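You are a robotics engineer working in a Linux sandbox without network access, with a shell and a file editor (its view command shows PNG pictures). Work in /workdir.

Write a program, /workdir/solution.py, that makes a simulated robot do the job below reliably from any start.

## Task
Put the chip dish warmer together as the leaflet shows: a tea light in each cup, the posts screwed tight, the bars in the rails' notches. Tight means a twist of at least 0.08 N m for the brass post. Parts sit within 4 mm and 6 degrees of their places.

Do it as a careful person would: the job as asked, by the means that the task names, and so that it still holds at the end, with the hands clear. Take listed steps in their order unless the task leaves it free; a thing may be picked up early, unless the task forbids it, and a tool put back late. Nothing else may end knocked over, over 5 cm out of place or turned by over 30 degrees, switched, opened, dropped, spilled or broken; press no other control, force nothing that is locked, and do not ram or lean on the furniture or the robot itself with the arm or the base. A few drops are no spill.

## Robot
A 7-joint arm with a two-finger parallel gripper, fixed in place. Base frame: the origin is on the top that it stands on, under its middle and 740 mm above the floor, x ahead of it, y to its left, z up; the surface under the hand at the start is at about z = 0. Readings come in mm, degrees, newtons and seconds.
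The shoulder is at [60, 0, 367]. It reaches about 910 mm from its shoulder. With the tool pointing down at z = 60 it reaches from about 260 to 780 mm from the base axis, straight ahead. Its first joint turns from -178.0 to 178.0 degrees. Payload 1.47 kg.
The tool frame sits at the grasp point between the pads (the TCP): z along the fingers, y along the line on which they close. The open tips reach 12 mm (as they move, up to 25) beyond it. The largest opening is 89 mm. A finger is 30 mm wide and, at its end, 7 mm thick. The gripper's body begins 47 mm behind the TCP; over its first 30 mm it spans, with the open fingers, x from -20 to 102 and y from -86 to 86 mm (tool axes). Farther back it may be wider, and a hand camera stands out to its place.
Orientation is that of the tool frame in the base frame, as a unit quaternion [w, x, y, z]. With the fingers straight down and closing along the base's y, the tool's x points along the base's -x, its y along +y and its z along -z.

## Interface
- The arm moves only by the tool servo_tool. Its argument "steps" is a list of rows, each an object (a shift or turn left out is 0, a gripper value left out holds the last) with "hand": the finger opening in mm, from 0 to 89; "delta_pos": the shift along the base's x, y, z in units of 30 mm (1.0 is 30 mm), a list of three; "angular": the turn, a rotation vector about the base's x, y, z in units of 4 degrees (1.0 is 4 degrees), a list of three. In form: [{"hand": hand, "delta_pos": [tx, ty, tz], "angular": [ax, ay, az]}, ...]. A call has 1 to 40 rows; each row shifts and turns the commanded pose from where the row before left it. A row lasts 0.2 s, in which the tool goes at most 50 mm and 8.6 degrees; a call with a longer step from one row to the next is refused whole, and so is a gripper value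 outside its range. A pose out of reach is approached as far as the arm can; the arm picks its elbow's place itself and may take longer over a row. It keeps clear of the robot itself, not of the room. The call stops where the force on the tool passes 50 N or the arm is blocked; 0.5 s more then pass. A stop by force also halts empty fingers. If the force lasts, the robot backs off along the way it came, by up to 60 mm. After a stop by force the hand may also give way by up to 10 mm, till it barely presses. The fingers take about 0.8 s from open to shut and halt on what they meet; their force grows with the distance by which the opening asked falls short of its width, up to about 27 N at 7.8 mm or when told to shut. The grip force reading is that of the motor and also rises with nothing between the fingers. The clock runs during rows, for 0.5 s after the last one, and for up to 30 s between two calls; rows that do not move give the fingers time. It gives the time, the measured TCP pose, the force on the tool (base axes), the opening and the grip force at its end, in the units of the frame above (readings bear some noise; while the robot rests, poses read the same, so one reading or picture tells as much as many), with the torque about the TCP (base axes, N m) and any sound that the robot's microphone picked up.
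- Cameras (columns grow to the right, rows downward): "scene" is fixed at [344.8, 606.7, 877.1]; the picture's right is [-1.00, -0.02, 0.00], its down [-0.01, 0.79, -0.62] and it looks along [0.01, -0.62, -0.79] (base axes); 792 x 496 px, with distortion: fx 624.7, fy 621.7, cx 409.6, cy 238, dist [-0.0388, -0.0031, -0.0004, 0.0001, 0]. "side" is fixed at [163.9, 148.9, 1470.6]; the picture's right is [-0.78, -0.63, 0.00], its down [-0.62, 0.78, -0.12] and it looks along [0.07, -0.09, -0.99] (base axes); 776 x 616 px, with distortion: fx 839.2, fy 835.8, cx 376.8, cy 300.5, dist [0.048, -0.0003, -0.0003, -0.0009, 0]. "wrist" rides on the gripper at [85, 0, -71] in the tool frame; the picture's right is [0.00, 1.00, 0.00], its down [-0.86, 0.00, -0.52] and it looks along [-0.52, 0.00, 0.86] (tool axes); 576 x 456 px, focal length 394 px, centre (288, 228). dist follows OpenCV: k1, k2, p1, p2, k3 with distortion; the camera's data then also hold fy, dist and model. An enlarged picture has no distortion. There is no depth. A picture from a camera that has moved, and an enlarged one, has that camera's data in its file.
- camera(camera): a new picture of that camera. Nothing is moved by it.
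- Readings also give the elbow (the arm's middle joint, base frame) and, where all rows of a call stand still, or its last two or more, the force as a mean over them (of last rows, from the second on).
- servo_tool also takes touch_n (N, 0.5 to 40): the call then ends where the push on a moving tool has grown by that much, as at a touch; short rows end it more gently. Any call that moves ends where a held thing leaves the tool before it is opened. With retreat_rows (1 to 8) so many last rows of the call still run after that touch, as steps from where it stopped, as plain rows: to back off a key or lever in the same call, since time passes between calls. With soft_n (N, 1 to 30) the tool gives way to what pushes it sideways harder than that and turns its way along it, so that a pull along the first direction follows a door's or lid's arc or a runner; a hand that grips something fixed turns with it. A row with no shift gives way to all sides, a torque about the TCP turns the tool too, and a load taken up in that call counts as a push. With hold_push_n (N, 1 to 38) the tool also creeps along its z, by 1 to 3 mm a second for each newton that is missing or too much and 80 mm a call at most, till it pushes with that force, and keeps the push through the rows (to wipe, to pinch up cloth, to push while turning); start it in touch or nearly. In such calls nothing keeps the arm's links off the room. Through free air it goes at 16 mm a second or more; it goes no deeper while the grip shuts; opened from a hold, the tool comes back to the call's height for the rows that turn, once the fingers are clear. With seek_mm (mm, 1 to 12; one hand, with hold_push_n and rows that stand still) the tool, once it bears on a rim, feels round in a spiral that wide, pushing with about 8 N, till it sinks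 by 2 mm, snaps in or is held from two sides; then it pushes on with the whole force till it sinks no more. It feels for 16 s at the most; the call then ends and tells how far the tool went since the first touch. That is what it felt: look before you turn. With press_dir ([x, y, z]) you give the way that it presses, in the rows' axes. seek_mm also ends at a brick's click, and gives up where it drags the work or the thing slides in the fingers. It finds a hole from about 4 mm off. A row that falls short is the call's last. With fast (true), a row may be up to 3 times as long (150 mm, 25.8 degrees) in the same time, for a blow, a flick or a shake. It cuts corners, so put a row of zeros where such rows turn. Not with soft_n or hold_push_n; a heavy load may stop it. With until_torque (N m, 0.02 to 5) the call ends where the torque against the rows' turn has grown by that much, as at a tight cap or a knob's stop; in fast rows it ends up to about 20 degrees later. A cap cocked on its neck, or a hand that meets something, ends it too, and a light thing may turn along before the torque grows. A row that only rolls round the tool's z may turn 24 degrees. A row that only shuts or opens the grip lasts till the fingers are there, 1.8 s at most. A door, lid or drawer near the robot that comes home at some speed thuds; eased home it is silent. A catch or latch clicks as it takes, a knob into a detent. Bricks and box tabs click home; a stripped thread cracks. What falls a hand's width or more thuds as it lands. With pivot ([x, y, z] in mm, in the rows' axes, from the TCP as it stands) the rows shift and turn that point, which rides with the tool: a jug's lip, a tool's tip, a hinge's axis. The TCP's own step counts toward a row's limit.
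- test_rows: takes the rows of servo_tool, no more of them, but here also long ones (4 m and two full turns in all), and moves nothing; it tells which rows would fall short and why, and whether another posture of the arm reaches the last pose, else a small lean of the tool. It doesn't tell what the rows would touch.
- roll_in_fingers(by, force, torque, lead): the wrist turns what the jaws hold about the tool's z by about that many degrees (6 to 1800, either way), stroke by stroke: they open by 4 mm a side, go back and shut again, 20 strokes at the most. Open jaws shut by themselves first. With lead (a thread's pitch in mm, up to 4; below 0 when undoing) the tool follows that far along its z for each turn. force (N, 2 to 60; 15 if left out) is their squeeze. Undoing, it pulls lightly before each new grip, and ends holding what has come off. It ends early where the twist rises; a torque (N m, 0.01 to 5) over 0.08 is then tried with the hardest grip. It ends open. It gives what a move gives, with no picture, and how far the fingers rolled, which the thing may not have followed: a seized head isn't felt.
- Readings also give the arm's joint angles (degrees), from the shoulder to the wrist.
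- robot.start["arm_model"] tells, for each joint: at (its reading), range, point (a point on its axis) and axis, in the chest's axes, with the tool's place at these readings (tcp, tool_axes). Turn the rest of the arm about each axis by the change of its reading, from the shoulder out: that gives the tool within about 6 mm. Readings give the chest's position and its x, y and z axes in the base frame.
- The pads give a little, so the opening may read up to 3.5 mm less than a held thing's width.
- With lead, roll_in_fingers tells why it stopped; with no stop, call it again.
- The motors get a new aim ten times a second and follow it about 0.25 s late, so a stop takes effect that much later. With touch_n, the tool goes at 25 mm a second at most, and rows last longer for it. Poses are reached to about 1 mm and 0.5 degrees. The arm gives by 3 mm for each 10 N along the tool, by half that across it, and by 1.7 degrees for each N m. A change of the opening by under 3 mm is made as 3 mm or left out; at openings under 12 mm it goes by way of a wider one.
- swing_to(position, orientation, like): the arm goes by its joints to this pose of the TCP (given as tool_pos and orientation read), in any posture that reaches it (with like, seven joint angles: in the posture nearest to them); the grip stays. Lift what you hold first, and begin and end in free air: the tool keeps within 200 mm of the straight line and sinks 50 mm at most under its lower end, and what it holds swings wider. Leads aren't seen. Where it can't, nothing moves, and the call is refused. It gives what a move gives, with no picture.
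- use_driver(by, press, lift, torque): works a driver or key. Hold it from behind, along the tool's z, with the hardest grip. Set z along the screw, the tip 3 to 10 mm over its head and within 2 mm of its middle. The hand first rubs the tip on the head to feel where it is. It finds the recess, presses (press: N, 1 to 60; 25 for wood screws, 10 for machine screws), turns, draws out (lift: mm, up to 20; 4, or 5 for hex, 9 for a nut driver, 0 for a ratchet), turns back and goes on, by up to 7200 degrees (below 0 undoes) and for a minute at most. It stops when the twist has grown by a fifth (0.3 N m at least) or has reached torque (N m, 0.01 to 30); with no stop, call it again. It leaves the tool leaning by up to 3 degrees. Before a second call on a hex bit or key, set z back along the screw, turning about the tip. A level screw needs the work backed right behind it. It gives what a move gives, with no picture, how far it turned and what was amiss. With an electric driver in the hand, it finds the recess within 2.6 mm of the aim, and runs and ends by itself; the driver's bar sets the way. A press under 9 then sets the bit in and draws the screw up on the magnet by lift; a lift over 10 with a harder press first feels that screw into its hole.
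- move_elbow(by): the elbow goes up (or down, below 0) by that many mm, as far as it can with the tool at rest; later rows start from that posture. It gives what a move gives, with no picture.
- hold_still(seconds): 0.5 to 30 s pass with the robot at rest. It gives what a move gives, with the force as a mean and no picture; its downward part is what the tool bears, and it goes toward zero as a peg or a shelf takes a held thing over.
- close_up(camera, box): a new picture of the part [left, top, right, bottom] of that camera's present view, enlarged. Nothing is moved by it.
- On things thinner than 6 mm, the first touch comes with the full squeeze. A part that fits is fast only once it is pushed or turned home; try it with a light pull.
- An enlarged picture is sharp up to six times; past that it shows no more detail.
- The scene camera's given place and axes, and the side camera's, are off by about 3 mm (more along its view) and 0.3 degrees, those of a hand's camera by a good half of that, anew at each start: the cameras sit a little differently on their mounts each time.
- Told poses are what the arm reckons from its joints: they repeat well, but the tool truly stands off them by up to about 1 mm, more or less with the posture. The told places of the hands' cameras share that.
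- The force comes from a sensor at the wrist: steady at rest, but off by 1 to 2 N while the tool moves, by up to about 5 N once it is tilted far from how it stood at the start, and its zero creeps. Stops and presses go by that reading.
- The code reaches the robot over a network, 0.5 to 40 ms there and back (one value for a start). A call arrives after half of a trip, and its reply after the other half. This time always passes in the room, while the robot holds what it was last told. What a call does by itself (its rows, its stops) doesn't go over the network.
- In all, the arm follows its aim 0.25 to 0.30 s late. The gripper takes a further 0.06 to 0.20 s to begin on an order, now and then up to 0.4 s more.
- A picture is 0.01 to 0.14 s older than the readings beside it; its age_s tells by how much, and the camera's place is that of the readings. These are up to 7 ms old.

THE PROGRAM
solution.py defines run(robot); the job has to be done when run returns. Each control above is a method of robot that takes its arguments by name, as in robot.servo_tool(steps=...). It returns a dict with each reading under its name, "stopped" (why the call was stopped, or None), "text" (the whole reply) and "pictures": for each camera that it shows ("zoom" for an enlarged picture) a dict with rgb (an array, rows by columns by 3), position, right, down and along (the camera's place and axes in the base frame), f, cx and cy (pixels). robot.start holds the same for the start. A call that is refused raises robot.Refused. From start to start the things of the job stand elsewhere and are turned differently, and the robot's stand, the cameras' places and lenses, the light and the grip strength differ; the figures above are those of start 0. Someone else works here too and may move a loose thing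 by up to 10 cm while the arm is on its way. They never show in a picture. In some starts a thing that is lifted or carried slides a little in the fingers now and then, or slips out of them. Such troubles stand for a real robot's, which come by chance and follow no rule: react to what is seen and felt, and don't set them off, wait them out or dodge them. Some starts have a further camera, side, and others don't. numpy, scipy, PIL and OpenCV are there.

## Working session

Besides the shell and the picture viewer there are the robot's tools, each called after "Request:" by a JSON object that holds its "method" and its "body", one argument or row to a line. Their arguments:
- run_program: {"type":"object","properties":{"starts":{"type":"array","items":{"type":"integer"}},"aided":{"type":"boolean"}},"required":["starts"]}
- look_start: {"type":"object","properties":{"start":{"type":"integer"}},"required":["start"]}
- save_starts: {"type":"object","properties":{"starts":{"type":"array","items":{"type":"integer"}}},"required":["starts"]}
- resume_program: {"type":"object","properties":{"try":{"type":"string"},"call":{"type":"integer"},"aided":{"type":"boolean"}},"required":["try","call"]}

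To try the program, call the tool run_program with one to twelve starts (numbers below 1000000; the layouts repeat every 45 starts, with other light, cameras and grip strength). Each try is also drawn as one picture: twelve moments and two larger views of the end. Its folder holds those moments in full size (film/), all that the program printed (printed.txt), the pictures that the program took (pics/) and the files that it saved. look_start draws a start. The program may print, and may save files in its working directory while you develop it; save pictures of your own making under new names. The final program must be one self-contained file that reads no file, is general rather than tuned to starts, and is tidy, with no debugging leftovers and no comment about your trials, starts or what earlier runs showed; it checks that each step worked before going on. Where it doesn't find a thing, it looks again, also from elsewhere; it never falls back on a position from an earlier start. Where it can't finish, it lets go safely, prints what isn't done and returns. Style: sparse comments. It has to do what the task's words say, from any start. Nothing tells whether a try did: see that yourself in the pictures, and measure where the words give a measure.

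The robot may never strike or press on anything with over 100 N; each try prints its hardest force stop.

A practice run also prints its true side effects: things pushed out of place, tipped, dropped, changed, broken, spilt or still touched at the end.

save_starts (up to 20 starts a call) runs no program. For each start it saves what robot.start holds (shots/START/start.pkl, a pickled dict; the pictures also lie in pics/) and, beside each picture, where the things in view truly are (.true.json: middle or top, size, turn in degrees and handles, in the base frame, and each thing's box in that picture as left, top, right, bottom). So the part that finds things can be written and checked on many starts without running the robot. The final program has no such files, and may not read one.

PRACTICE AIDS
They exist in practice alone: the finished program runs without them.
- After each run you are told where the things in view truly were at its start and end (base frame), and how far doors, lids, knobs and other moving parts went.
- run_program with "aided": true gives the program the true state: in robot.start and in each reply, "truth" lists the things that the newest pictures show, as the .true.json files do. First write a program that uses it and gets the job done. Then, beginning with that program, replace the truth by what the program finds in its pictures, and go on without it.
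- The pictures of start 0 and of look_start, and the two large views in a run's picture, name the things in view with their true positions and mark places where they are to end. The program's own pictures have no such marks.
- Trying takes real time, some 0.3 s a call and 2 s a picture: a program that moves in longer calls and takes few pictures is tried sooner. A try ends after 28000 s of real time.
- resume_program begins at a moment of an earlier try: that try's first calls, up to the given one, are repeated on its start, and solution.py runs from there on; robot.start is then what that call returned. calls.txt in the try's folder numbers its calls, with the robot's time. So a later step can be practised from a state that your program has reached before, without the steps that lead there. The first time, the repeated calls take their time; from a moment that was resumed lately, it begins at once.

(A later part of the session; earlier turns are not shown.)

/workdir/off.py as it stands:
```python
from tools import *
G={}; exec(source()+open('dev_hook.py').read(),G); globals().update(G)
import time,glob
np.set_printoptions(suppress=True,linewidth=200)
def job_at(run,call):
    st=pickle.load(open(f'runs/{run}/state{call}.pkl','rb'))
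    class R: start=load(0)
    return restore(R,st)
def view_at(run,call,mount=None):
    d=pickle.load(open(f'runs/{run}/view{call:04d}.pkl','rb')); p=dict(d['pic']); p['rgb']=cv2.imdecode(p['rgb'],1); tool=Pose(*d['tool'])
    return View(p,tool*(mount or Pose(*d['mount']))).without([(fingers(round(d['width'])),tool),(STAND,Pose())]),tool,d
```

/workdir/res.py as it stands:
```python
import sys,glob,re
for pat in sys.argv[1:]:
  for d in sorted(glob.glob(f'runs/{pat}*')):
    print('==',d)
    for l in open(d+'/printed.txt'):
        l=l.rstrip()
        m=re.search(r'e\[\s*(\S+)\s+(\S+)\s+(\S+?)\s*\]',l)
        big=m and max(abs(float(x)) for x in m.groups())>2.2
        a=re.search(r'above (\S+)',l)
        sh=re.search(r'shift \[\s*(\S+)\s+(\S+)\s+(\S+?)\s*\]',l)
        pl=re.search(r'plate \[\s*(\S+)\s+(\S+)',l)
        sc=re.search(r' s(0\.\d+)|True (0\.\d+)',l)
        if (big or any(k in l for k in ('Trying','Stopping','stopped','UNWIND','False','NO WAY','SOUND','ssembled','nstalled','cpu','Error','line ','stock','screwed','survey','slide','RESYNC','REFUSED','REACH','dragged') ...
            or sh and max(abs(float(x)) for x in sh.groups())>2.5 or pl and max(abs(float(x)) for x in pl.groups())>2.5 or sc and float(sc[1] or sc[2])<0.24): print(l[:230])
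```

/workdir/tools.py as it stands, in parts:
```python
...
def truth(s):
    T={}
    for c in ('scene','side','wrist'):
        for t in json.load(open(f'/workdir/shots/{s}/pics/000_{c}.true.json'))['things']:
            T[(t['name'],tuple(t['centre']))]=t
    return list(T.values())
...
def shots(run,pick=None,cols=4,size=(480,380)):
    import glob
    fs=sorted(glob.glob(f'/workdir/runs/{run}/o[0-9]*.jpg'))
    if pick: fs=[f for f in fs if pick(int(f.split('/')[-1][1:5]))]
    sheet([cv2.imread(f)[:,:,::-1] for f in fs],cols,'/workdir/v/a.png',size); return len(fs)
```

Request:
{"method": "run_program", "body": {
  "starts": [64,78,70],
  "aided": true
}}

```text
start 64: the program ran to its end; ended at 706 s after 355 calls; force stops 0; side effects: none; picture: runs/039_start64/film.png
truly, at the start (base frame, mm): candle cup middle [600.0, 102.0, 17.0], turned 87.0 degrees; tea light middle [489.0, 151.0, 20.0], turned 68.0 degrees; candle cup middle [543.0, 28.0, 17.0], turned -37.0 degrees; tea light middle [467.0, 85.0, 20.0], turned -135.0 degrees; candle cup middle [422.0, -93.0, 17.0], turned 137.0 degrees; tea light middle [409.0, 45.0, 20.0], turned -149.0 degrees; notched rail middle [168.0, -380.0, 18.0], turned -135.0 degrees; notched rail middle [122.0, -334.0, 18.0], turned -135.0 degrees; grid bar middle [99.0, -191.0, 18.0], turned -135.0 degrees; grid bar middle [59.0, -231.0, 18.0], turned -135.0 degrees; grid bar middle [20.0, -270.0, 18.0], turned -135.0 degrees; grid bar middle [-115.0, -313.0, 9.0], turned -57.0 degrees; brass post middle [382.0, 262.0, 11.0], turned 80.0 degrees; brass post middle [345.0, 215.0, 11.0], turned 1.0 degrees; brass post middle [364.0, 140.0, 21.0], turned 162.0 degrees; brass post middle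 [326.0, 179.0, 17.0], turned 64.0 degrees
truly, at the end (base frame, mm): candle cup middle [322.0, -63.0, 31.0], turned 116.0 degrees; tea light middle [269.0, -170.0, 38.0], turned -5.0 degrees; candle cup middle [295.0, -117.0, 31.0], turned -31.0 degrees; tea light middle [295.0, -117.0, 38.0], turned -161.0 degrees; candle cup middle [269.0, -170.0, 31.0], turned 109.0 degrees; tea light middle [321.0, -63.0, 38.0], turned 170.0 degrees; notched rail middle [245.0, -94.0, 82.0], turned -116.0 degrees; notched rail middle [345.0, -143.0, 82.0], turned -116.0 degrees; grid bar middle [262.0, -185.0, 90.0], turned -116.0 degrees; grid bar middle [306.0, -96.0, 90.0], turned -116.0 degrees; grid bar middle [286.0, -143.0, 90.0], turned -116.0 degrees; grid bar middle [327.0, -50.0, 90.0], turned -116.0 degrees; brass post middle [298.0, -239.0, 57.0], turned -26.0 degrees; brass post middle [198.0, -190.0, 57.0], turned -70.0 degrees; brass post middle [393.0, -45.0, 57.0], turned -161.0 degrees; brass post middle [292.0, 4.0, 57.0], turned 65.0 degrees
5 refit bar e[-0.5 -0.  -0.3] tilt 0/0 s0.52 f0.95
  #307 picked bar at [  19. -270.   18.] lean -0 twist 54 w 10.1 Fz -1.8
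  #309 load bar shift [ 0.1 -0.1  0. ] [-0.  0. -0.] e[-0.3 -0.  -0.5] tilt 0/0 w 10.1 s0.26 f1.00
  #309 plate [ 0.5 -0.1  0. ] 0.03 s0.47 f0.98
  #313 above 7.3 F [-0.4  0.4 -1.7] J [ 41. -76. -90. 162. -86.  78.  48.]
  #314 servo_tool stopped: stopped in row 3: it sank and bears again, or is held from two sides; the commanded pose is now the measured o [0.2, 0.7, -1.6]
  #316 seated bar True 0.26 [-1.1  2.1  0.1] [0.2 0.3 0. ] e[-1.2  3.  -0.6] tilt 0/0
-- #316 t=643 insert
  #318 refit bar e[ 0.4 -0.5 -0.3] tilt 0/0 s0.55 f0.96
  #320 picked bar at [  59. -230.   18.] lean -10 twist 45 w 10.1 Fz -1.9
  #322 load bar shift [-1.2 -0.1  0.1] [-0.  -0.1 -0. ] e[-0.2  0.1 -0.3] tilt 0/0 w 10.1 s0.44 f0.99
  #322 plate [-0.4  0.5  0. ] -0.06 s0.69 f0.98
  #327 above 0.7 F [-0.3  0.4 -1.1] J [ 60. -60. -93. 155. -70.  68.  54.]
  #329 seated bar True 0.24 [-0.   0.9  0.4] [0.  0.  0.1] e[ 0.1  0.9 -0.6] tilt 0/0
-- #329 t=662 insert
  #331 refit bar e[-0.4  0.2 -0.2] tilt 0/0 s0.59 f0.97
  #333 picked bar at [  99. -191.   18.] lean -20 twist 33 w 10.1 Fz -1.5
  #335 load bar shift [1.  0.  0.1] [ 0.  -0.1  0. ] e[-0.1  0.1  1. ] tilt 0/0 w 10.1 s0.30 f0.99
  #335 plate [ 0.3 -0.3 -0. ] -0.08 s0.66 f0.98
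  #337 above 1.8 F [ 0.   0.2 -1.8] J [ 52. -63. -95. 145. -65.  81.  36.]
  #339 seated bar True 0.28 [0.1 0.7 0.2] [0.  0.1 0.2] e[ 0.5  0.1 -0.6] tilt 0/0
-- #339 t=679 insert
  #341 refit bar e[ 0.4 -0.1 -0.2] tilt 90/90 s0.56 f0.96
  #343 picked bar at [-115. -313.    9.] lean -0 twist 61 w 16.0 Fz -1.8
  #345 load bar shift [0. 0. 0.] [0. 0. 0.] e[-0.  -0.7  0.4] tilt 20/20 w 16.0 s0.20 f1.00
  #345 plate [-0.1  0.   0. ] 0.2 s0.48 f0.99
  #350 above -0.2 F [-0.7  1.2 -0.8] J [ 152.  -61. -127.  121.  -64.  115.  100.]
  #352 seated bar True 0.33 [0.3 0.4 0.8] [-0.1  0.1 -0.2] e[ 1.1 -0.1 -0.5] tilt 0/0
-- #352 t=701 insert
  #354 plate [-0.1  0.  -0.1] -0.13 s0.42 f0.97
  #354 seated bar True 0.30 [0.1 1.  0.2] [-0.3 -0.4  0. ] e[ 0.3  0.8 -0.7] tilt 0/0
  #354 seated bar True 0.31 [-1.   1.8 -0.2] [0.4 0.6 0.1] e[-1.6  2.9 -0.7] tilt 0/0
  #354 seated bar True 0.33 [-0.1  0.9  0.2] [ 0.9 -0.4  0.1] e[ 0.5 -0.1 -0.7] tilt 0/0
  #354 seated bar True 0.42 [0.5 0.1 0.2] [-0.7 -0.2 -0. ] e[ 1.2 -0.2 -0.7] tilt 0/0
All assembled.
{'camera': [74.0, 0.0, 84.0], 'servo_tool': [279.0, 704.0, 1110.0], 'move_elbow': [2.0, 3.0, 4.0]} cpu 51

start 78: the program ran to its end; ended at 792 s after 396 calls; force stops 0; side effects: none; picture: runs/039_start78/film.png
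truly, at the start (base frame, mm): candle cup middle [643.0, 43.0, 16.0], turned -2.0 degrees; tea light middle [544.0, 127.0, 20.0], turned 63.0 degrees; candle cup middle [544.0, 20.0, 17.0], turned -3.0 degrees; tea light middle [407.0, 39.0, 20.0], turned -173.0 degrees; candle cup middle [470.0, -32.0, 17.0], turned -135.0 degrees; tea light middle [489.0, 186.0, 20.0], turned 36.0 degrees; notched rail middle [168.0, -380.0, 18.0], turned -135.0 degrees; notched rail middle [-44.0, -364.0, 16.0], turned -51.0 degrees; grid bar middle [99.0, -191.0, 18.0], turned -135.0 degrees; grid bar middle [59.0, -231.0, 18.0], turned -135.0 degrees; grid bar middle [20.0, -270.0, 18.0], turned -135.0 degrees; grid bar middle [-20.0, -310.0, 18.0], turned -135.0 degrees; brass post middle [428.0, 251.0, 21.0], turned 174.0 degrees; brass post middle [347.0, 225.0, 11.0], turned 174.0 degrees; brass post middle [370.0, 151.0, 21.0], turned 157.0 degrees; brass post middle [306.0, 174.0, 11.0], turned -45.0 degrees
truly, at the end (base frame, mm): candle cup middle [297.0, -112.0, 31.0], turned -89.0 degrees; tea light middle [271.0, -163.0, 38.0], turned 8.0 degrees; candle cup middle [271.0, -164.0, 31.0], turned -48.0 degrees; tea light middle [323.0, -56.0, 38.0], turned 163.0 degrees; candle cup middle [323.0, -56.0, 31.0], turned -104.0 degrees; tea light middle [296.0, -112.0, 38.0], turned -19.0 degrees; notched rail middle [248.0, -86.0, 82.0], turned -116.0 degrees; notched rail middle [348.0, -135.0, 82.0], turned 64.0 degrees; grid bar middle [331.0, -43.0, 90.0], turned -116.0 degrees; grid bar middle [265.0, -178.0, 90.0], turned -116.0 degrees; grid bar middle [288.0, -133.0, 90.0], turned -116.0 degrees; grid bar middle [309.0, -88.0, 90.0], turned -116.0 degrees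; brass post middle [395.0, -38.0, 57.0], turned -22.0 degrees; brass post middle [294.0, 11.0, 57.0], turned 155.0 degrees; brass post middle [301.0, -233.0, 57.0], turned -10.0 degrees; brass post middle [200.0, -184.0, 57.0], turned -54.0 degrees
 seated rail True 0.38 [-0.4 -0.5  0.2] [-0.  -0.3 -0.2] e[-1.2 -0.9 -0.1] tilt 0/0
-- #349 t=718 insert
  #351 refit bar e[-0.4 -0.1 -0.5] tilt 0/0 s0.42 f0.96
  #353 picked bar at [  20. -270.   18.] lean -0 twist 54 w 9.9 Fz -2.1
  #355 load bar shift [0.1 0.1 0. ] [ 0. -0.  0.] e[-0.4 -0.3 -0.2] tilt 0/0 w 9.9 s0.23 f0.99
  #355 plate [-0.1  0.1 -0. ] -0.06 s0.41 f0.98
  #360 above 0.3 F [-0.4  0.4 -0.7] J [ 42. -60. -92. 163. -81.  61.  49.]
  #362 seated bar True 0.24 [-0.6 -1.1 -0.1] [ 0.   0.1 -0.5] e[-1.7 -0.6 -0.4] tilt 0/0
-- #362 t=737 insert
  #364 refit bar e[-0.1  0.3 -0.4] tilt 0/0 s0.44 f0.96
  #366 picked bar at [ -20. -310.   18.] lean -0 twist 60 w 9.9 Fz -1.8
  #368 load bar shift [ 0.  -0.2  0. ] [-0. -0. -0.] e[-0.1  0.1 -0.2] tilt 0/0 w 9.9 s0.20 f0.99
  #368 plate [-0.4 -0.8 -0. ] -0.11 s0.42 f0.98
  #370 above 0.7 F [-0.5  0.6 -1.5] J [ 53. -44. -90. 164. -73.  46.  55.]
  #372 seated bar True 0.27 [-0.1 -1.   0.1] [-0.2 -0.2 -0.2] e[-0.4 -1.2 -0.4] tilt 0/0
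-- #372 t=755 insert
  #374 refit bar e[-0.8  0.8 -0.2] tilt 0/0 s0.45 f0.97
  #376 picked bar at [  59. -230.   18.] lean -10 twist 45 w 9.9 Fz -2.0
  #378 load bar shift [0.6 0.1 0.1] [ 0.  -0.1  0. ] e[-0.9 -0.5 -0.1] tilt 0/0 w 9.9 s0.30 f0.99
  #378 plate [0.5 0.8 0. ] 0.1 s0.59 f0.98
  #380 above 0.8 F [-0.4  0.7 -1.6] J [ 44. -56. -93. 154. -69.  66.  36.]
  #382 seated bar True 0.23 [ 0.1 -0.9  0.1] [-0.1 -0.1 -0.3] e[-0.3 -0.5 -0.4] tilt 0/0
-- #382 t=771 insert
  #384 refit bar e[-0.1  0.3 -0.3] tilt 0/0 s0.45 f0.98
  #386 picked bar at [  99. -191.   18.] lean -20 twist 33 w 9.9 Fz -1.8
  #388 load bar shift [ 0.1 -0.2  0.1] [-0.  -0.1 -0. ] e[ 0.3 -0.4 -0.6] tilt 0/0 w 9.9 s0.31 f0.99
  #388 plate [-0.4 -1.  -0. ] 0.13 s0.63 f0.97
  #390 above 0.7 F [-0.4  1.  -1.7] J [  80.  -46. -100.  148.  -48.   60.   50.]
  #392 seated bar True 0.30 [-0.1 -0.5  0. ] [ 0.5 -0.3  0.1] e[-0.8 -1.  -0.4] tilt 0/0
-- #392 t=788 insert
  #394 plate [-0.3  0.3 -0.1] -0.06 s0.37 f0.96
  #394 seated bar True 0.25 [-0.4 -1.   0. ] [-0.4 -0.1 -0.2] e[-0.7 -1.3 -0.5] tilt 0/0
  #394 seated bar True 0.28 [ 1.2 -0.9 -0.3] [ 2.   0.1 -0.2] e[ 0.1 -1.5 -0.5] tilt 0/0
  #394 seated bar True 0.33 [-0.6 -0.8 -0.1] [-2.1 -0.1  0.1] e[-1.1 -1.2 -0.5] tilt 0/0
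  #394 seated bar True 0.25 [-0.6 -1.4  0. ] [ 0.1 -0.5 -0.6] e[-1.3 -1.4 -0.5] tilt 0/0
All assembled.
{'camera': [79.0, 0.0, 89.0], 'servo_tool': [305.0, 768.0, 1232.0], 'move_elbow': [9.0, 14.0, 17.0], 'swing_to': [2.0, 9.0, 8.0]} cpu 59

start 70: the program ran to its end; ended at 737 s after 399 calls; force stops 0; side effects: wm post0 on the floor; picture: runs/039_start70/film.png
truly, at the start (base frame, mm): candle cup middle [661.0, -383.0, 17.0], turned 115.0 degrees; tea light middle [678.0, -232.0, 20.0], turned 154.0 degrees; candle cup middle [499.0, -273.0, 17.0], turned -4.0 degrees; tea light middle [597.0, -240.0, 20.0], turned -104.0 degrees; candle cup middle [241.0, -386.0, 17.0], turned -155.0 degrees; tea light middle [673.0, -317.0, 20.0], turned 1.0 degrees; notched rail middle [60.0, -387.0, 18.0], turned -177.0 degrees; notched rail middle [50.0, -323.0, 18.0], turned 180.0 degrees; grid bar middle [135.0, -205.0, 18.0], turned 180.0 degrees; grid bar middle [79.0, -205.0, 18.0], turned 180.0 degrees; grid bar middle [23.0, -205.0, 18.0], turned 180.0 degrees; grid bar middle [-33.0, -205.0, 18.0], turned 180.0 degrees; brass post middle [750.0, -135.0, 14.0], turned -52.0 degrees; brass post middle [485.0, -184.0, 21.0], turned 91.0 degrees; brass post middle [614.0, -91.0, 11.0], turned 51.0 degrees; brass post middle [509.0, -127.0, 21.0], turned -144.0 degrees
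truly, at the end (base frame, mm): candle cup middle [380.0, -249.0, 31.0], turned 113.0 degrees; tea light middle [318.0, -249.0, 38.0], turned 124.0 degrees; candle cup middle [259.0, -250.0, 31.0], turned -22.0 degrees; tea light middle [260.0, -250.0, 38.0], turned -134.0 degrees; candle cup middle [319.0, -249.0, 31.0], turned -140.0 degrees; tea light middle [380.0, -248.0, 38.0], turned -14.0 degrees; notched rail middle [60.0, -387.0, 18.0], turned -177.0 degrees; notched rail middle [50.0, -323.0, 18.0], turned 180.0 degrees; grid bar middle [135.0, -205.0, 18.0], turned 180.0 degrees; grid bar middle [79.0, -205.0, 18.0], turned 180.0 degrees; grid bar middle [23.0, -205.0, 18.0], turned 180.0 degrees; grid bar middle [-33.0, -205.0, 18.0], turned 180.0 degrees; brass post middle [995.0, 159.0, -729.0], turned 16.0 degrees; brass post middle [428.0, -193.0, 57.0], turned -89.0 degrees; brass post middle [212.0, -306.0, 57.0], turned 25.0 degrees; brass post middle [428.0, -305.0, 57.0], turned 136.0 degrees
 -387, 18), ('bar', -33, -205, 18), ('bar', 134, -205, 18), ('bar', 22, -205, 18), ('bar', 79, -205, 18)]
  stock [('rai', 50, -323, 18), ('rai', 60, -387, 18), ('bar', -33, -205, 18), ('bar', 134, -205, 18), ('bar', 22, -205, 18), ('bar', 79, -205, 18)]
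  stock [('rai', 50, -323, 18), ('rai', 60, -387, 18), ('bar', -33, -205, 18), ('bar', 134, -205, 18), ('bar', 22, -205, 18), ('bar', 79, -205, 18)]
  stock [('rai', 50, -323, 18), ('rai', 60, -387, 18), ('bar', -33, -205, 18), ('bar', 134, -205, 18), ('bar', 22, -205, 18), ('bar', 79, -205, 18)]
  stock [('rai', 50, -323, 18), ('rai', 60, -387, 18), ('bar', -33, -205, 18), ('bar', 134, -205, 18), ('bar', 22, -205, 18), ('bar', 79, -205, 18)]
  stock [('rai', 50, -323, 18), ('rai', 60, -387, 18), ('bar', -33, -205, 18), ('bar', 134, -205, 18), ('bar', 22, -205, 18), ('bar', 79, -205, 18)]
  stock [('rai', 50, -323, 18), ('rai', 60, -387, 18), ('bar', -33, -205, 18), ('bar', 134, -205, 18), ('bar', 22, -205, 18), ('bar', 79, -205, 18)]
  stock [('rai', 50, -323, 18), ('rai', 60, -387, 18), ('bar', -33, -205, 18), ('bar', 134, -205, 18), ('bar', 22, -205, 18), ('bar', 79, -205, 18)]
  stock [('rai', 50, -323, 18), ('rai', 60, -387, 18), ('bar', -33, -205, 18), ('bar', 134, -205, 18), ('bar', 22, -205, 18), ('bar', 79, -205, 18)]
  stock [('rai', 50, -323, 18), ('rai', 60, -387, 18), ('bar', -33, -205, 18), ('bar', 134, -205, 18), ('bar', 22, -205, 18), ('bar', 79, -205, 18)]
  stock [('rai', 50, -323, 18), ('rai', 60, -387, 18), ('bar', -33, -205, 18), ('bar', 134, -205, 18), ('bar', 22, -205, 18), ('bar', 79, -205, 18)]
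  stock [('rai', 50, -323, 18), ('rai', 60, -387, 18), ('bar', -33, -205, 18), ('bar', 134, -205, 18), ('bar', 22, -205, 18), ('bar', 79, -205, 18)]
  stock [('rai', 50, -323, 18), ('rai', 60, -387, 18), ('bar', -33, -205, 18), ('bar', 134, -205, 18), ('bar', 22, -205, 18), ('bar', 79, -205, 18)]
  #394 plate [ 0.2 -0.5  0.1] 0.04 s0.58 f0.98
  #394 seated post False 0.03 [ 0.3  0.3 -0.1] [-0.1  0.4 -0. ] e[ -0.9 111.2  -1. ] tilt 0/0
Trying again: no post is to be seen.
  #398 plate [ 0.   0.3 -0.2] -0.04 s0.57 f0.99
  stock [('rai', 50, -323, 18), ('rai', 60, -387, 18), ('bar', -33, -205, 18), ('bar', 134, -205, 18), ('bar', 22, -205, 18), ('bar', 79, -205, 18)]
-- #398 t=735 recover
Stopping: too many setbacks.
Not installed: 1 x post, 2 x rail, 4 x bar
{'camera': [128.0, 0.0, 145.0], 'servo_tool': [264.0, 725.0, 928.0], 'move_elbow': [6.0, 8.0, 11.0], 'swing_to': [1.0, 4.0, 4.0]} cpu 76
```

```bash
cd /workdir; python3 res.py 039_start64 039_start78 | cut -c1-200; grep -v stock runs/039_start70/printed.txt | cut -c1-170 | grep -n -E "post|SOUND|Trying|stopped|REACH|UNWIND|REFUSED" | head -60; python3 -c "
from tools import *
print([t for t in truth(25) if t['name']=='brass post'])
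print(shots('039_start70',lambda n: n<14))"
```

```text
== runs/039_start64
  #11 plate [-7.4 -9.9 -0.2] -0.01 s0.39 f0.98
  stock 16
-- #11 t=18 survey
  #22 dragged ((-108.0, -56.0, 0), array([ 297.49804817, -239.44036215,   23.9967622 ]))
  #24 plate [  5.8 -42.2  -0.2] 19.19 s0.43 f0.98
-- #24 t=62 slide_plate
  #53 servo_tool stopped: stopped in row 4: the held thing left the tool; the commanded pose is now the measured one [0.2, 0.3, -0.1]
Trying again: stopped in row 4: the held thing left the tool; the commanded pose is now the measured one.
  stock [('rai', 168, -380, 18), ('rai', 122, -334, 17), ('bar', 59, -230, 17), ('bar', 19, -270, 18), ('bar', 99, -191, 18), ('bar', -115, -313, 9), ('pos', 364, 140, 20), ('pos', 382, 262, 11), ('po
Trying again: the grip missed the tea light.
  stock [('rai', 168, -380, 18), ('rai', 122, -334, 17), ('bar', 59, -230, 17), ('bar', 19, -270, 18), ('bar', 99, -191, 18), ('bar', -115, -313, 9), ('pos', 382, 262, 11), ('pos', 345, 215, 11), ('po
  #154 screwed True -178:-0.01 240:0.01 -240:-0.01 240:0.01 -240:-0.02 240:0.02 -240:-0.02 240:0.00 -240:-0.01 240:-0.07!J-14 6:0.08 6:0.12 6:0.15 6:0.08 6:0.32 43:-0.01 [  84.  -63. -103.  148.  -86.
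  #158 REACH [ 175. -104. -113.  148. -130.  149.  165.] [341.9, 25.0, 276.0] out of reach, approached as far as the arm can: row 1
  #160 REACH [ 174. -106. -104.  152. -124.  156.  164.] [343.0, 23.0, 276.8] out of reach, approached as far as the arm can: row 2 (row 2: the arm would meet the robot's body; short by 29.0 mm and 0.
  #161 REACH [ 175. -102. -100.  152. -124.  156.  164.] [347.0, 28.0, 295.0] out of reach, approached as far as the arm can: row 1 (row 1: the arm would meet the robot's body; short by 9.0 mm and 1.0
  #161 UNWIND [ 175. -102. -100.  152. -124.  156.  164.]
  #163 NO WAY post at [328. 178.  16.] lean 61 twist -72 w 43.7 Fz 0.5
  #209 screwed True -170:-0.01 240:-0.02 -239:-0.01 240:0.00 -240:-0.01 240:0.01 -240:-0.01 240:0.00 -240:-0.01 240:-0.13!J-8 6:0.13 6:0.17 46:-0.02 [  66.  -86. -102.  168. -101.   83.   49.]
  #244 screwed True -171:-0.02 240:0.00 -240:-0.01 240:0.00 -240:-0.01 240:0.00 -240:-0.02 240:-0.04 -240:-0.01 240:-0.09!J-13 6:0.11 6:0.20 52:-0.02 [  43.  -82. -100.  148.  -93.   78.   51.]
  #281 screwed True -177:-0.02 240:0.00 -239:-0.01 240:0.00 -240:-0.01 240:0.00 -240:-0.02 240:0.00 -240:-0.02 240:-0.11!J-17 6:0.11 6:0.12 6:0.33 57:-0.02 [  12.  -84. -102.  168. -100.   81.   57.]
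  #313 above 7.3 F [-0.4  0.4 -1.7] J [ 41. -76. -90. 162. -86.  78.  48.]
  #314 servo_tool stopped: stopped in row 3: it sank and bears again, or is held from two sides; the commanded pose is now the measured o [0.2, 0.7, -1.6]
  #316 seated bar True 0.26 [-1.1  2.1  0.1] [0.2 0.3 0. ] e[-1.2  3.  -0.6] tilt 0/0
  #345 load bar shift [0. 0. 0.] [0. 0. 0.] e[-0.  -0.7  0.4] tilt 20/20 w 16.0 s0.20 f1.00
  #354 seated bar True 0.31 [-1.   1.8 -0.2] [0.4 0.6 0.1] e[-1.6  2.9 -0.7] tilt 0/0
All assembled.
{'camera': [74.0, 0.0, 84.0], 'servo_tool': [279.0, 704.0, 1110.0], 'move_elbow': [2.0, 3.0, 4.0]} cpu 51
== runs/039_start78
  #11 plate [-12.    0.1  -0.1] 0.1 s0.36 f0.98
  stock 16
-- #11 t=18 survey
  #13 REACH [ 15.  -4. -72. 170. -19.  12.  70.] [68.0, -50.0, 660.0] out of reach, approached as far as the arm can: row 1
  #23 dragged ((-108.0, -56.0, 0), array([ 301.39029172, -233.91747362,   24.00012689]))
  #25 plate [ 11.7 -39.6  -0.1] 19.27 s0.38 f0.98
-- #25 t=64 slide_plate
Trying again: the cup is not where it was.
  stock [('rai', 167, -380, 18), ('rai', -44, -364, 17), ('bar', -21, -309, 18), ('bar', 59, -231, 18), ('bar', 98, -191, 18), ('bar', 19, -270, 18), ('pos', 428, 251, 20), ('pos', 347, 225, 11), ('po
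  stock [('rai', 167, -380, 18), ('rai', -44, -364, 17), ('bar', -21, -309, 18), ('bar', 59, -231, 18), ('bar', 98, -191, 18), ('bar', 19, -270, 18), ('pos', 428, 251, 20), ('pos', 347, 225, 11), ('po
  #77 refit tea light e[1.4 0.2 2.5] tilt 1/0 s0.75 f1.00
  #112 seated tea light True 0.72 [1.5 0.2 1.5] [ 0.1  0.2 -0.2] e[ 0.3 -2.3 -0.6] tilt 0/0
  #114 NO WAY post at [426. 249.  20.] lean 55 twist -69 w 43.5 Fz -0.2
  #115 RESYNC [-1.5 -1.4 -0.2] [ 0.  -0.1  0. ] [118.  62. -66. 134.  73.  36.  27.]
  #128 REACH [119.  76. -51. 135. 173.  -4. -61.] [-46.9, 274.9, 404.0] out of reach, approached as far as the arm can: row 1
  #131 UNWIND [ 21. -25.  -0. 142.  -0.  64.   0.]
  #137 REACH [-154.  -81.  153.   49. -154.  -90.  168.] [338.0, 106.1, 364.9] out of reach, approached as far as the arm can: row 1
  #139 REACH [-159.  -60.  169.   61. -172.  -95.  175.] [324.0, 90.9, 470.2] out of reach, approached as far as the arm can: row 4 (row 4: joint 6, 7 at its end (1 is at the shoulder); short by 47.0 
  #140 REFUSED swing_to it found no way there; nothing moved
  #140 UNWIND [-158.  -51.  167.   61. -171.  -95.  174.]
  #145 REACH [-160.  -87.  166.   35. -167.  -94.  176.] [341.9, 87.0, 331.8] out of reach, approached as far as the arm can: row 4 (row 4: joint 6, 7 at its end (1 is at the shoulder); short by 6.0 m
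  #147 REACH [-141.  -37.  149.  112. -151.  -39.  154.] [242.1, 112.0, 575.1] out of reach, approached as far as the arm can: row 1
  #150 UNWIND [ 16. -25.   1. 141.   0.  64.  -0.]
  #180 screwed True -178:0.00 240:0.00 -240:-0.01 240:0.00 -240:-0.02 240:0.01 -241:0.00 240:0.01 -240:-0.01 240:-0.09!J-15 6:0.14 6:0.12 6:0.25 56:-0.01 [-92.  56.  74. 148. -82.  54.  58.]
  #200 REACH [ 56. -25. -71. 172. -57.  28.  34.] [41.8, -116.0, 641.0] out of reach, approached as far as the arm can: row 1
  #225 screwed True -174:-0.01 240:0.00 -240:0.00 240:0.01 -240:-0.01 240:-0.01 -240:-0.01 240:0.01 -240:-0.01 240:0.04!J-11 6:0.07 6:0.13 6:0.14 6:0.33 42:0.00 [  73.  -63. -100.  167.  -94.   62.   
  #229 NO WAY post at [368. 152.  21.] lean -0 twist 33 w 43.5 Fz 0.0
  #275 screwed True -171:0.00 240:0.01 -240:-0.01 240:0.00 -240:0.00 240:-0.01 -240:-0.02 240:0.00 -240:-0.02 240:-0.09!J-13 6:0.08 6:0.13 6:0.18 46:-0.01 [  45.  -70. -102.  148.  -89.   66.   52.]
  #279 NO WAY post at [306. 174.  11.] lean -0 twist -79 w 87.7 Fz 0.3
  #323 screwed True -175:0.00 240:0.00 -239:0.00 240:0.00 -240:-0.02 240:0.01 -240:0.00 240:0.01 -240:0.00 240:-0.06!J-6 6:0.07 6:0.11 6:0.29 43:0.00 [  12.  -85. -102.  168. -101.   82.   56.]
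  #341 load rail shift [-0.5 -0.1  0.1] [0.  0.1 0. ] e[-0.4 -1.4  0.1] tilt 0/0 w 22.1 s0.23 f0.13
  #346 above 13.7 F [-1.   0.1 -1.1] J [  12.  -78. -101.  168.  -68.   65.  106.]
  #347 servo_tool stopped: stopped in row 3: it sank and bears again, or is held from two sides; the commanded pose is now the measured o [-1.5, -0.4, -1.5]
  #355 load bar shift [0.1 0.1 0. ] [ 0. -0.  0.] e[-0.4 -0.3 -0.2] tilt 0/0 w 9.9 s0.23 f0.99
  #368 load bar shift [ 0.  -0.2  0. ] [-0. -0. -0.] e[-0.1  0.1 -0.2] tilt 0/0 w 9.9 s0.20 f0.99
  #382 seated bar True 0.23 [ 0.1 -0.9  0.1] [-0.1 -0.1 -0.3] e[-0.3 -0.5 -0.4] tilt 0/0
All assembled.
{'camera': [79.0, 0.0, 89.0], 'servo_tool': [305.0, 768.0, 1232.0], 'move_elbow': [9.0, 14.0, 17.0], 'swing_to': [2.0, 9.0, 8.0]} cpu 59
48:  #91 refit post e[ 0.4 -1.1 -0.4] tilt 90/90 s0.46 f0.86
49:  #94 picked post at [ 509. -128.   21.] lean -30 twist -38 w 21.2 Fz -1.8
50:  #96 REACH [ -35.   36.   22.  140. -160.   58.  164.] [243.0, -104.9, 577.0] out of reach, approached as far as the arm can: row 1
51:  #98 load post shift [-0.2 -0.1  0. ] [-0.  0. -0.] e[ 0.8 -0.3  0.3] tilt 0/0 w 21.2 s0.44 f0.96
54:  #103 REACH [  -3.   60.  -30.   70. -150.  -58.  159.] [334.0, -40.2, 476.0] out of reach, approached as far as the arm can: row 1
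55:  #106 UNWIND [-17. -26.  -0. 142.  -0.  64.   0.]
57:  #110 refit post e[-0.7 -0.3 -0.5] tilt 0/0 s0.51 f0.95
58:  #113 picked post at [ 559. -155.   43.] lean -0 twist 2 w 22.0 Fz -1.8
59:  #115 load post shift [ 0.4  0.  -0. ] [-0.   0.2 -0. ] e[-0.5 -0.1 -0.2] tilt 0/1 w 22.0 s0.52 f0.90
63:  #135 seated post True 0.51 [0.5 0.3 0.3] [-0.3  0.2  0. ] e[-0.7  0.1 -0.8] tilt 0/0
65:  #137 refit post e[-0.2  0.2 -0.2] tilt 90/90 s0.52 f0.92
66:  #139 picked post at [ 485. -185.   21.] lean 50 twist 25 w 21.2 Fz -1.4
67:  #141 load post shift [-0.2 -0.   0. ] [-0. -0.  0.] e[ 0.4  0.4 -0.1] tilt 0/0 w 21.2 s0.64 f0.75
71:  #148 refit post e[ 0.2  0.4 -0.4] tilt 0/0 s0.53 f0.94
72:  #153 picked post at [ 498. -180.   43.] lean 0 twist 7 w 22.0 Fz -1.7
73:  #155 load post shift [ 0.1  0.1 -0. ] [-0.   0.1  0. ] e[-0.5 -0.3 -0.6] tilt 0/0 w 22.0 s0.49 f0.85
77:  #176 seated post True 0.47 [0.7 0.3 0.6] [-0.1  0.1  0. ] e[-1.  -0.6 -0.9] tilt 0/0
79:  #178 refit post e[ 0.5  0.5 -0.2] tilt 90/90 s0.48 f0.93
80:  #178 NO WAY post at [614. -90.  11.] lean -0 twist -30 w 44.1 Fz -0.5
81:  #180 refit post e[ 0.4  0.5 -0.2] tilt 90/90 s0.48 f0.93
82:  #182 picked post at [614. -91.  11.] lean -0 twist -30 w 21.5 Fz -1.8
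83:  #184 load post shift [ 0.3 -0.2  0. ] [-0.  -0.1 -0.1] e[0.7 0.4 0.3] tilt 90/90 w 21.5 s0.48 f0.87
86:  #189 refit post e[ 0.5  0.5 -0.2] tilt 90/90 s0.48 f0.92
87:  #191 picked post at [ 530. -156.   21.] lean -30 twist -11 w 21.5 Fz -1.8
88:  #193 load post shift [ 0.2 -0.2 -0. ] [-0.  -0.1 -0. ] e[0.2 0.4 0.5] tilt 0/1 w 21.5 s0.44 f0.96
91:  #198 refit post e[-0.2 -0.2 -0.5] tilt 0/0 s0.51 f0.95
92:  #200 picked post at [ 499. -155.   43.] lean -0 twist 5 w 22.0 Fz -2.1
93:  #202 load post shift [ 0.  -0.1  0.2] [-0. -0.  0.] e[-0.  -0.  -0.1] tilt 0/0 w 22.0 s0.50 f0.85
97:  #221 seated post True 0.46 [-0.1  0.2  0.4] [-0.2 -0.2 -0.1] e[ 0.1 -0.1 -0.8] tilt 0/0
99:Trying again: the post is not where it was.
102:  #230 refit post e[-0.4 -0.2 -0.2] tilt 90/91 s0.63 f0.96
103:Trying again: the grip missed the post.
104:  #233 SOUND ['heard: thud, thud']
105:  #234 SOUND ['heard: thud']
109:  #266 seated post False 0.04 [-0.   0.5  0.2] [-0.4  0.3  0. ] e[ -0.9 111.3  -0.9] tilt 0/0
110:Trying again: no post is to be seen.
114:  #298 seated post False 0.04 [ 0.3  0.1 -0.2] [-0.   0.3  0. ] e[ -0.6 111.6  -0.8] tilt 0/0
115:Trying again: no post is to be seen.
119:  #330 seated post False 0.03 [ 0.3  0.3 -0.1] [-0.2  0.3  0. ] e[ -0.3 111.7  -1. ] tilt 0/0
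120:Trying again: no post is to be seen.
124:  #362 seated post False 0.04 [-0.1 -0.   0.1] [0.3 0.  0. ] e[ -0.6 111.5  -1.2] tilt 0/0
125:Trying again: no post is to be seen.
129:  #394 seated post False 0.03 [ 0.3  0.3 -0.1] [-0.1  0.4 -0. ] e[ -0.9 111.2  -1. ] tilt 0/0
130:Trying again: no post is to be seen.
134:Not installed: 1 x post, 2 x rail, 4 x bar
[{'name': 'brass post', 'centre': [750.0, -135.0, 14.0], 'size': [22.0, 22.0, 65.0], 'yaw': -52.0, 'tilt': 102, 'foot_top_z': [-7.0, 36.0], 'box': [286, 310, 317, 341]}, {'name': 'brass post', 'centre': [485.0, -184.0, 21.0], 'size': [22.0, 22.0, 65.0], 'yaw': 91.0, 'tilt': 90, 'foot_top_z': [7.0, 34.0], 'box': [251, 117, 274, 182]}, {'name': 'brass post', 'centre': [614.0, -91.0, 11.0], 'size': [22.0, 22.0, 65.0], 'yaw': 51.0, 'tilt': 90, 'foot_top_z': [-4.0, 26.0], 'box': [323, 222, 368, 264]}, {'name': 'brass post', 'centre': [509.0, -127.0, 21.0], 'size': [22.0, 22.0, 65.0], 'yaw': -144.0, 'tilt': 90, 'foot_top_z': [7.0, 34.0], 'box': [291, 145, 348, 188]}]
6
```

View /workdir/runs/039_start70/film.png

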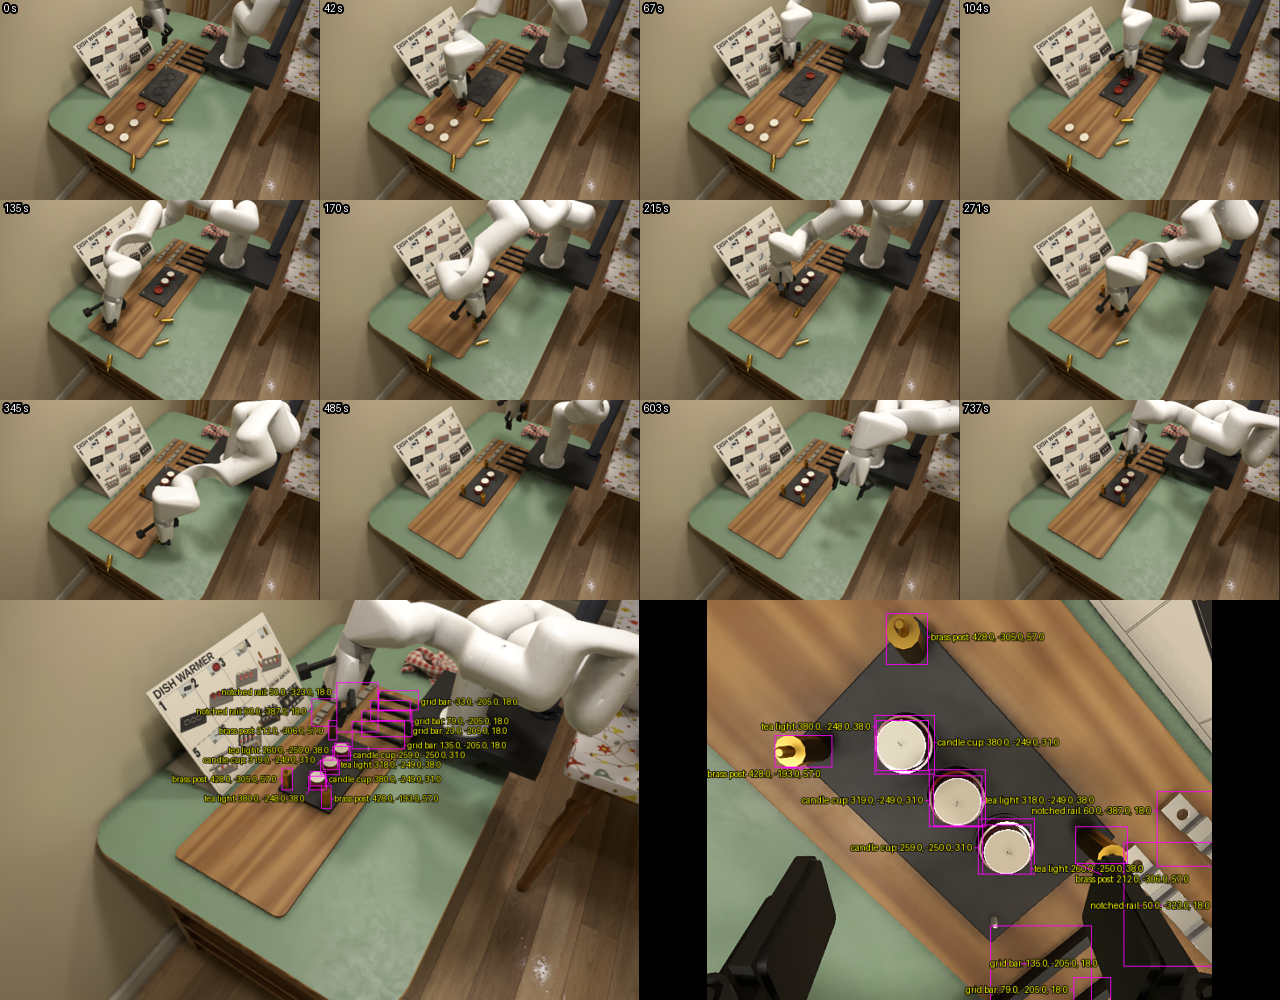

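```bash
cd /workdir && sed -n '/#221 seated/,/#266/p' runs/039_start70/printed.txt | cut -c1-260 | head -20; sed -n 222,236p runs/039_start70/calls.txt | tr '\n' ';'; python3 -c "
from off import *
for c in (223,225,228,230):
    try:
        v,tool,d=view_at('039_start70',c); print(c,tool.p.round(1),tool.R.round(2).tolist(),[t for t in d['truth'] if t['name']=='brass post' and t['centre'][0]>700])
    except FileNotFoundError: pass
print(shots('039_start70',lambda n: 221<n<240,cols=3,size=(576,456)))"
```

```text
  #221 seated post True 0.46 [-0.1  0.2  0.4] [-0.2 -0.2 -0.1] e[ 0.1 -0.1 -0.8] tilt 0/0
-- #221 t=434 insert
Trying again: the post is not where it was.
  #228 plate [-0.1 -0.8 -0.3] -0.09 s0.57 f0.99
  stock [('rai', 50, -323, 18), ('rai', 60, -387, 18), ('bar', -33, -205, 18), ('bar', 134, -205, 18), ('bar', 22, -205, 18), ('bar', 79, -205, 18), ('pos', 799, -218, 11)]
-- #228 t=446 recover
  #230 refit post e[-0.4 -0.2 -0.2] tilt 90/91 s0.63 f0.96
Trying again: the grip missed the post.
  #233 SOUND ['heard: thud, thud']
  #234 SOUND ['heard: thud']
  #238 plate [0.2 0.6 0.1] 0.07 s0.58 f0.98
  stock [('rai', 50, -323, 18), ('rai', 60, -387, 18), ('bar', -33, -205, 18), ('bar', 134, -205, 18), ('bar', 22, -205, 18), ('bar', 79, -205, 18)]
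-- #238 t=464 recover
  stock [('rai', 50, -323, 18), ('rai', 60, -387, 18), ('bar', -33, -205, 18), ('bar', 134, -205, 18), ('bar', 22, -205, 18), ('bar', 79, -205, 18)]
  stock [('rai', 50, -323, 18), ('rai', 60, -387, 18), ('bar', -33, -205, 18), ('bar', 134, -205, 18), ('bar', 22, -205, 18), ('bar', 79, -205, 18)]
  stock [('rai', 50, -323, 18), ('rai', 60, -387, 18), ('bar', -33, -205, 18), ('bar', 134, -205, 18), ('bar', 22, -205, 18), ('bar', 79, -205, 18)]
  stock [('rai', 50, -323, 18), ('rai', 60, -387, 18), ('bar', -33, -205, 18), ('bar', 134, -205, 18), ('bar', 22, -205, 18), ('bar', 79, -205, 18)]
  stock [('rai', 50, -323, 18), ('rai', 60, -387, 18), ('bar', -33, -205, 18), ('bar', 134, -205, 18), ('bar', 22, -205, 18), ('bar', 79, -205, 18)]
  stock [('rai', 50, -323, 18), ('rai', 60, -387, 18), ('bar', -33, -205, 18), ('bar', 134, -205, 18), ('bar', 22, -205, 18), ('bar', 79, -205, 18)]
  stock [('rai', 50, -323, 18), ('rai', 60, -387, 18), ('bar', -33, -205, 18), ('bar', 134, -205, 18), ('bar', 22, -205, 18), ('bar', 79, -205, 18)]
222 439.8 s servo_tool;223 439.9 s camera;224 441.0 s servo_tool;225 443.2 s servo_tool;226 443.2 s camera;227 446.4 s servo_tool;228 446.4 s camera;229 451.5 s servo_tool;230 451.5 s camera;231 454.2 s servo_tool;232 456.7 s servo_tool;233 457.9 s servo_tool;234 458.8 s servo_tool;235 461.0 s servo_tool;236 461.0 s camera;223 [ 728.6 -146.5   79.1] [[0.82, 0.49, 0.3], [0.46, -0.87, 0.16], [0.34, 0.0, -0.94]] [{'name': 'brass post', 'centre': [799.0, -218.0, 11.0], 'size': [22.0, 22.0, 65.0], 'yaw': 125.0, 'tilt': 91, 'foot_top_z': [-4.0, 25.0]}]
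228 [ 318.6 -246.9  198.6] [[0.68, -0.69, 0.25], [-0.65, -0.72, -0.23], [0.34, -0.0, -0.94]] [{'name': 'brass post', 'centre': [799.0, -218.0, 11.0], 'size': [22.0, 22.0, 65.0], 'yaw': 125.0, 'tilt': 91, 'foot_top_z': [-4.0, 25.0]}]
230 [ 781.8 -189.4   66.5] [[0.46, -0.85, 0.26], [-0.73, -0.53, -0.42], [0.5, 0.01, -0.87]] [{'name': 'brass post', 'centre': [799.0, -218.0, 11.0], 'size': [22.0, 22.0, 65.0], 'yaw': 125.0, 'tilt': 91, 'foot_top_z': [-4.0, 25.0]}]
5
```

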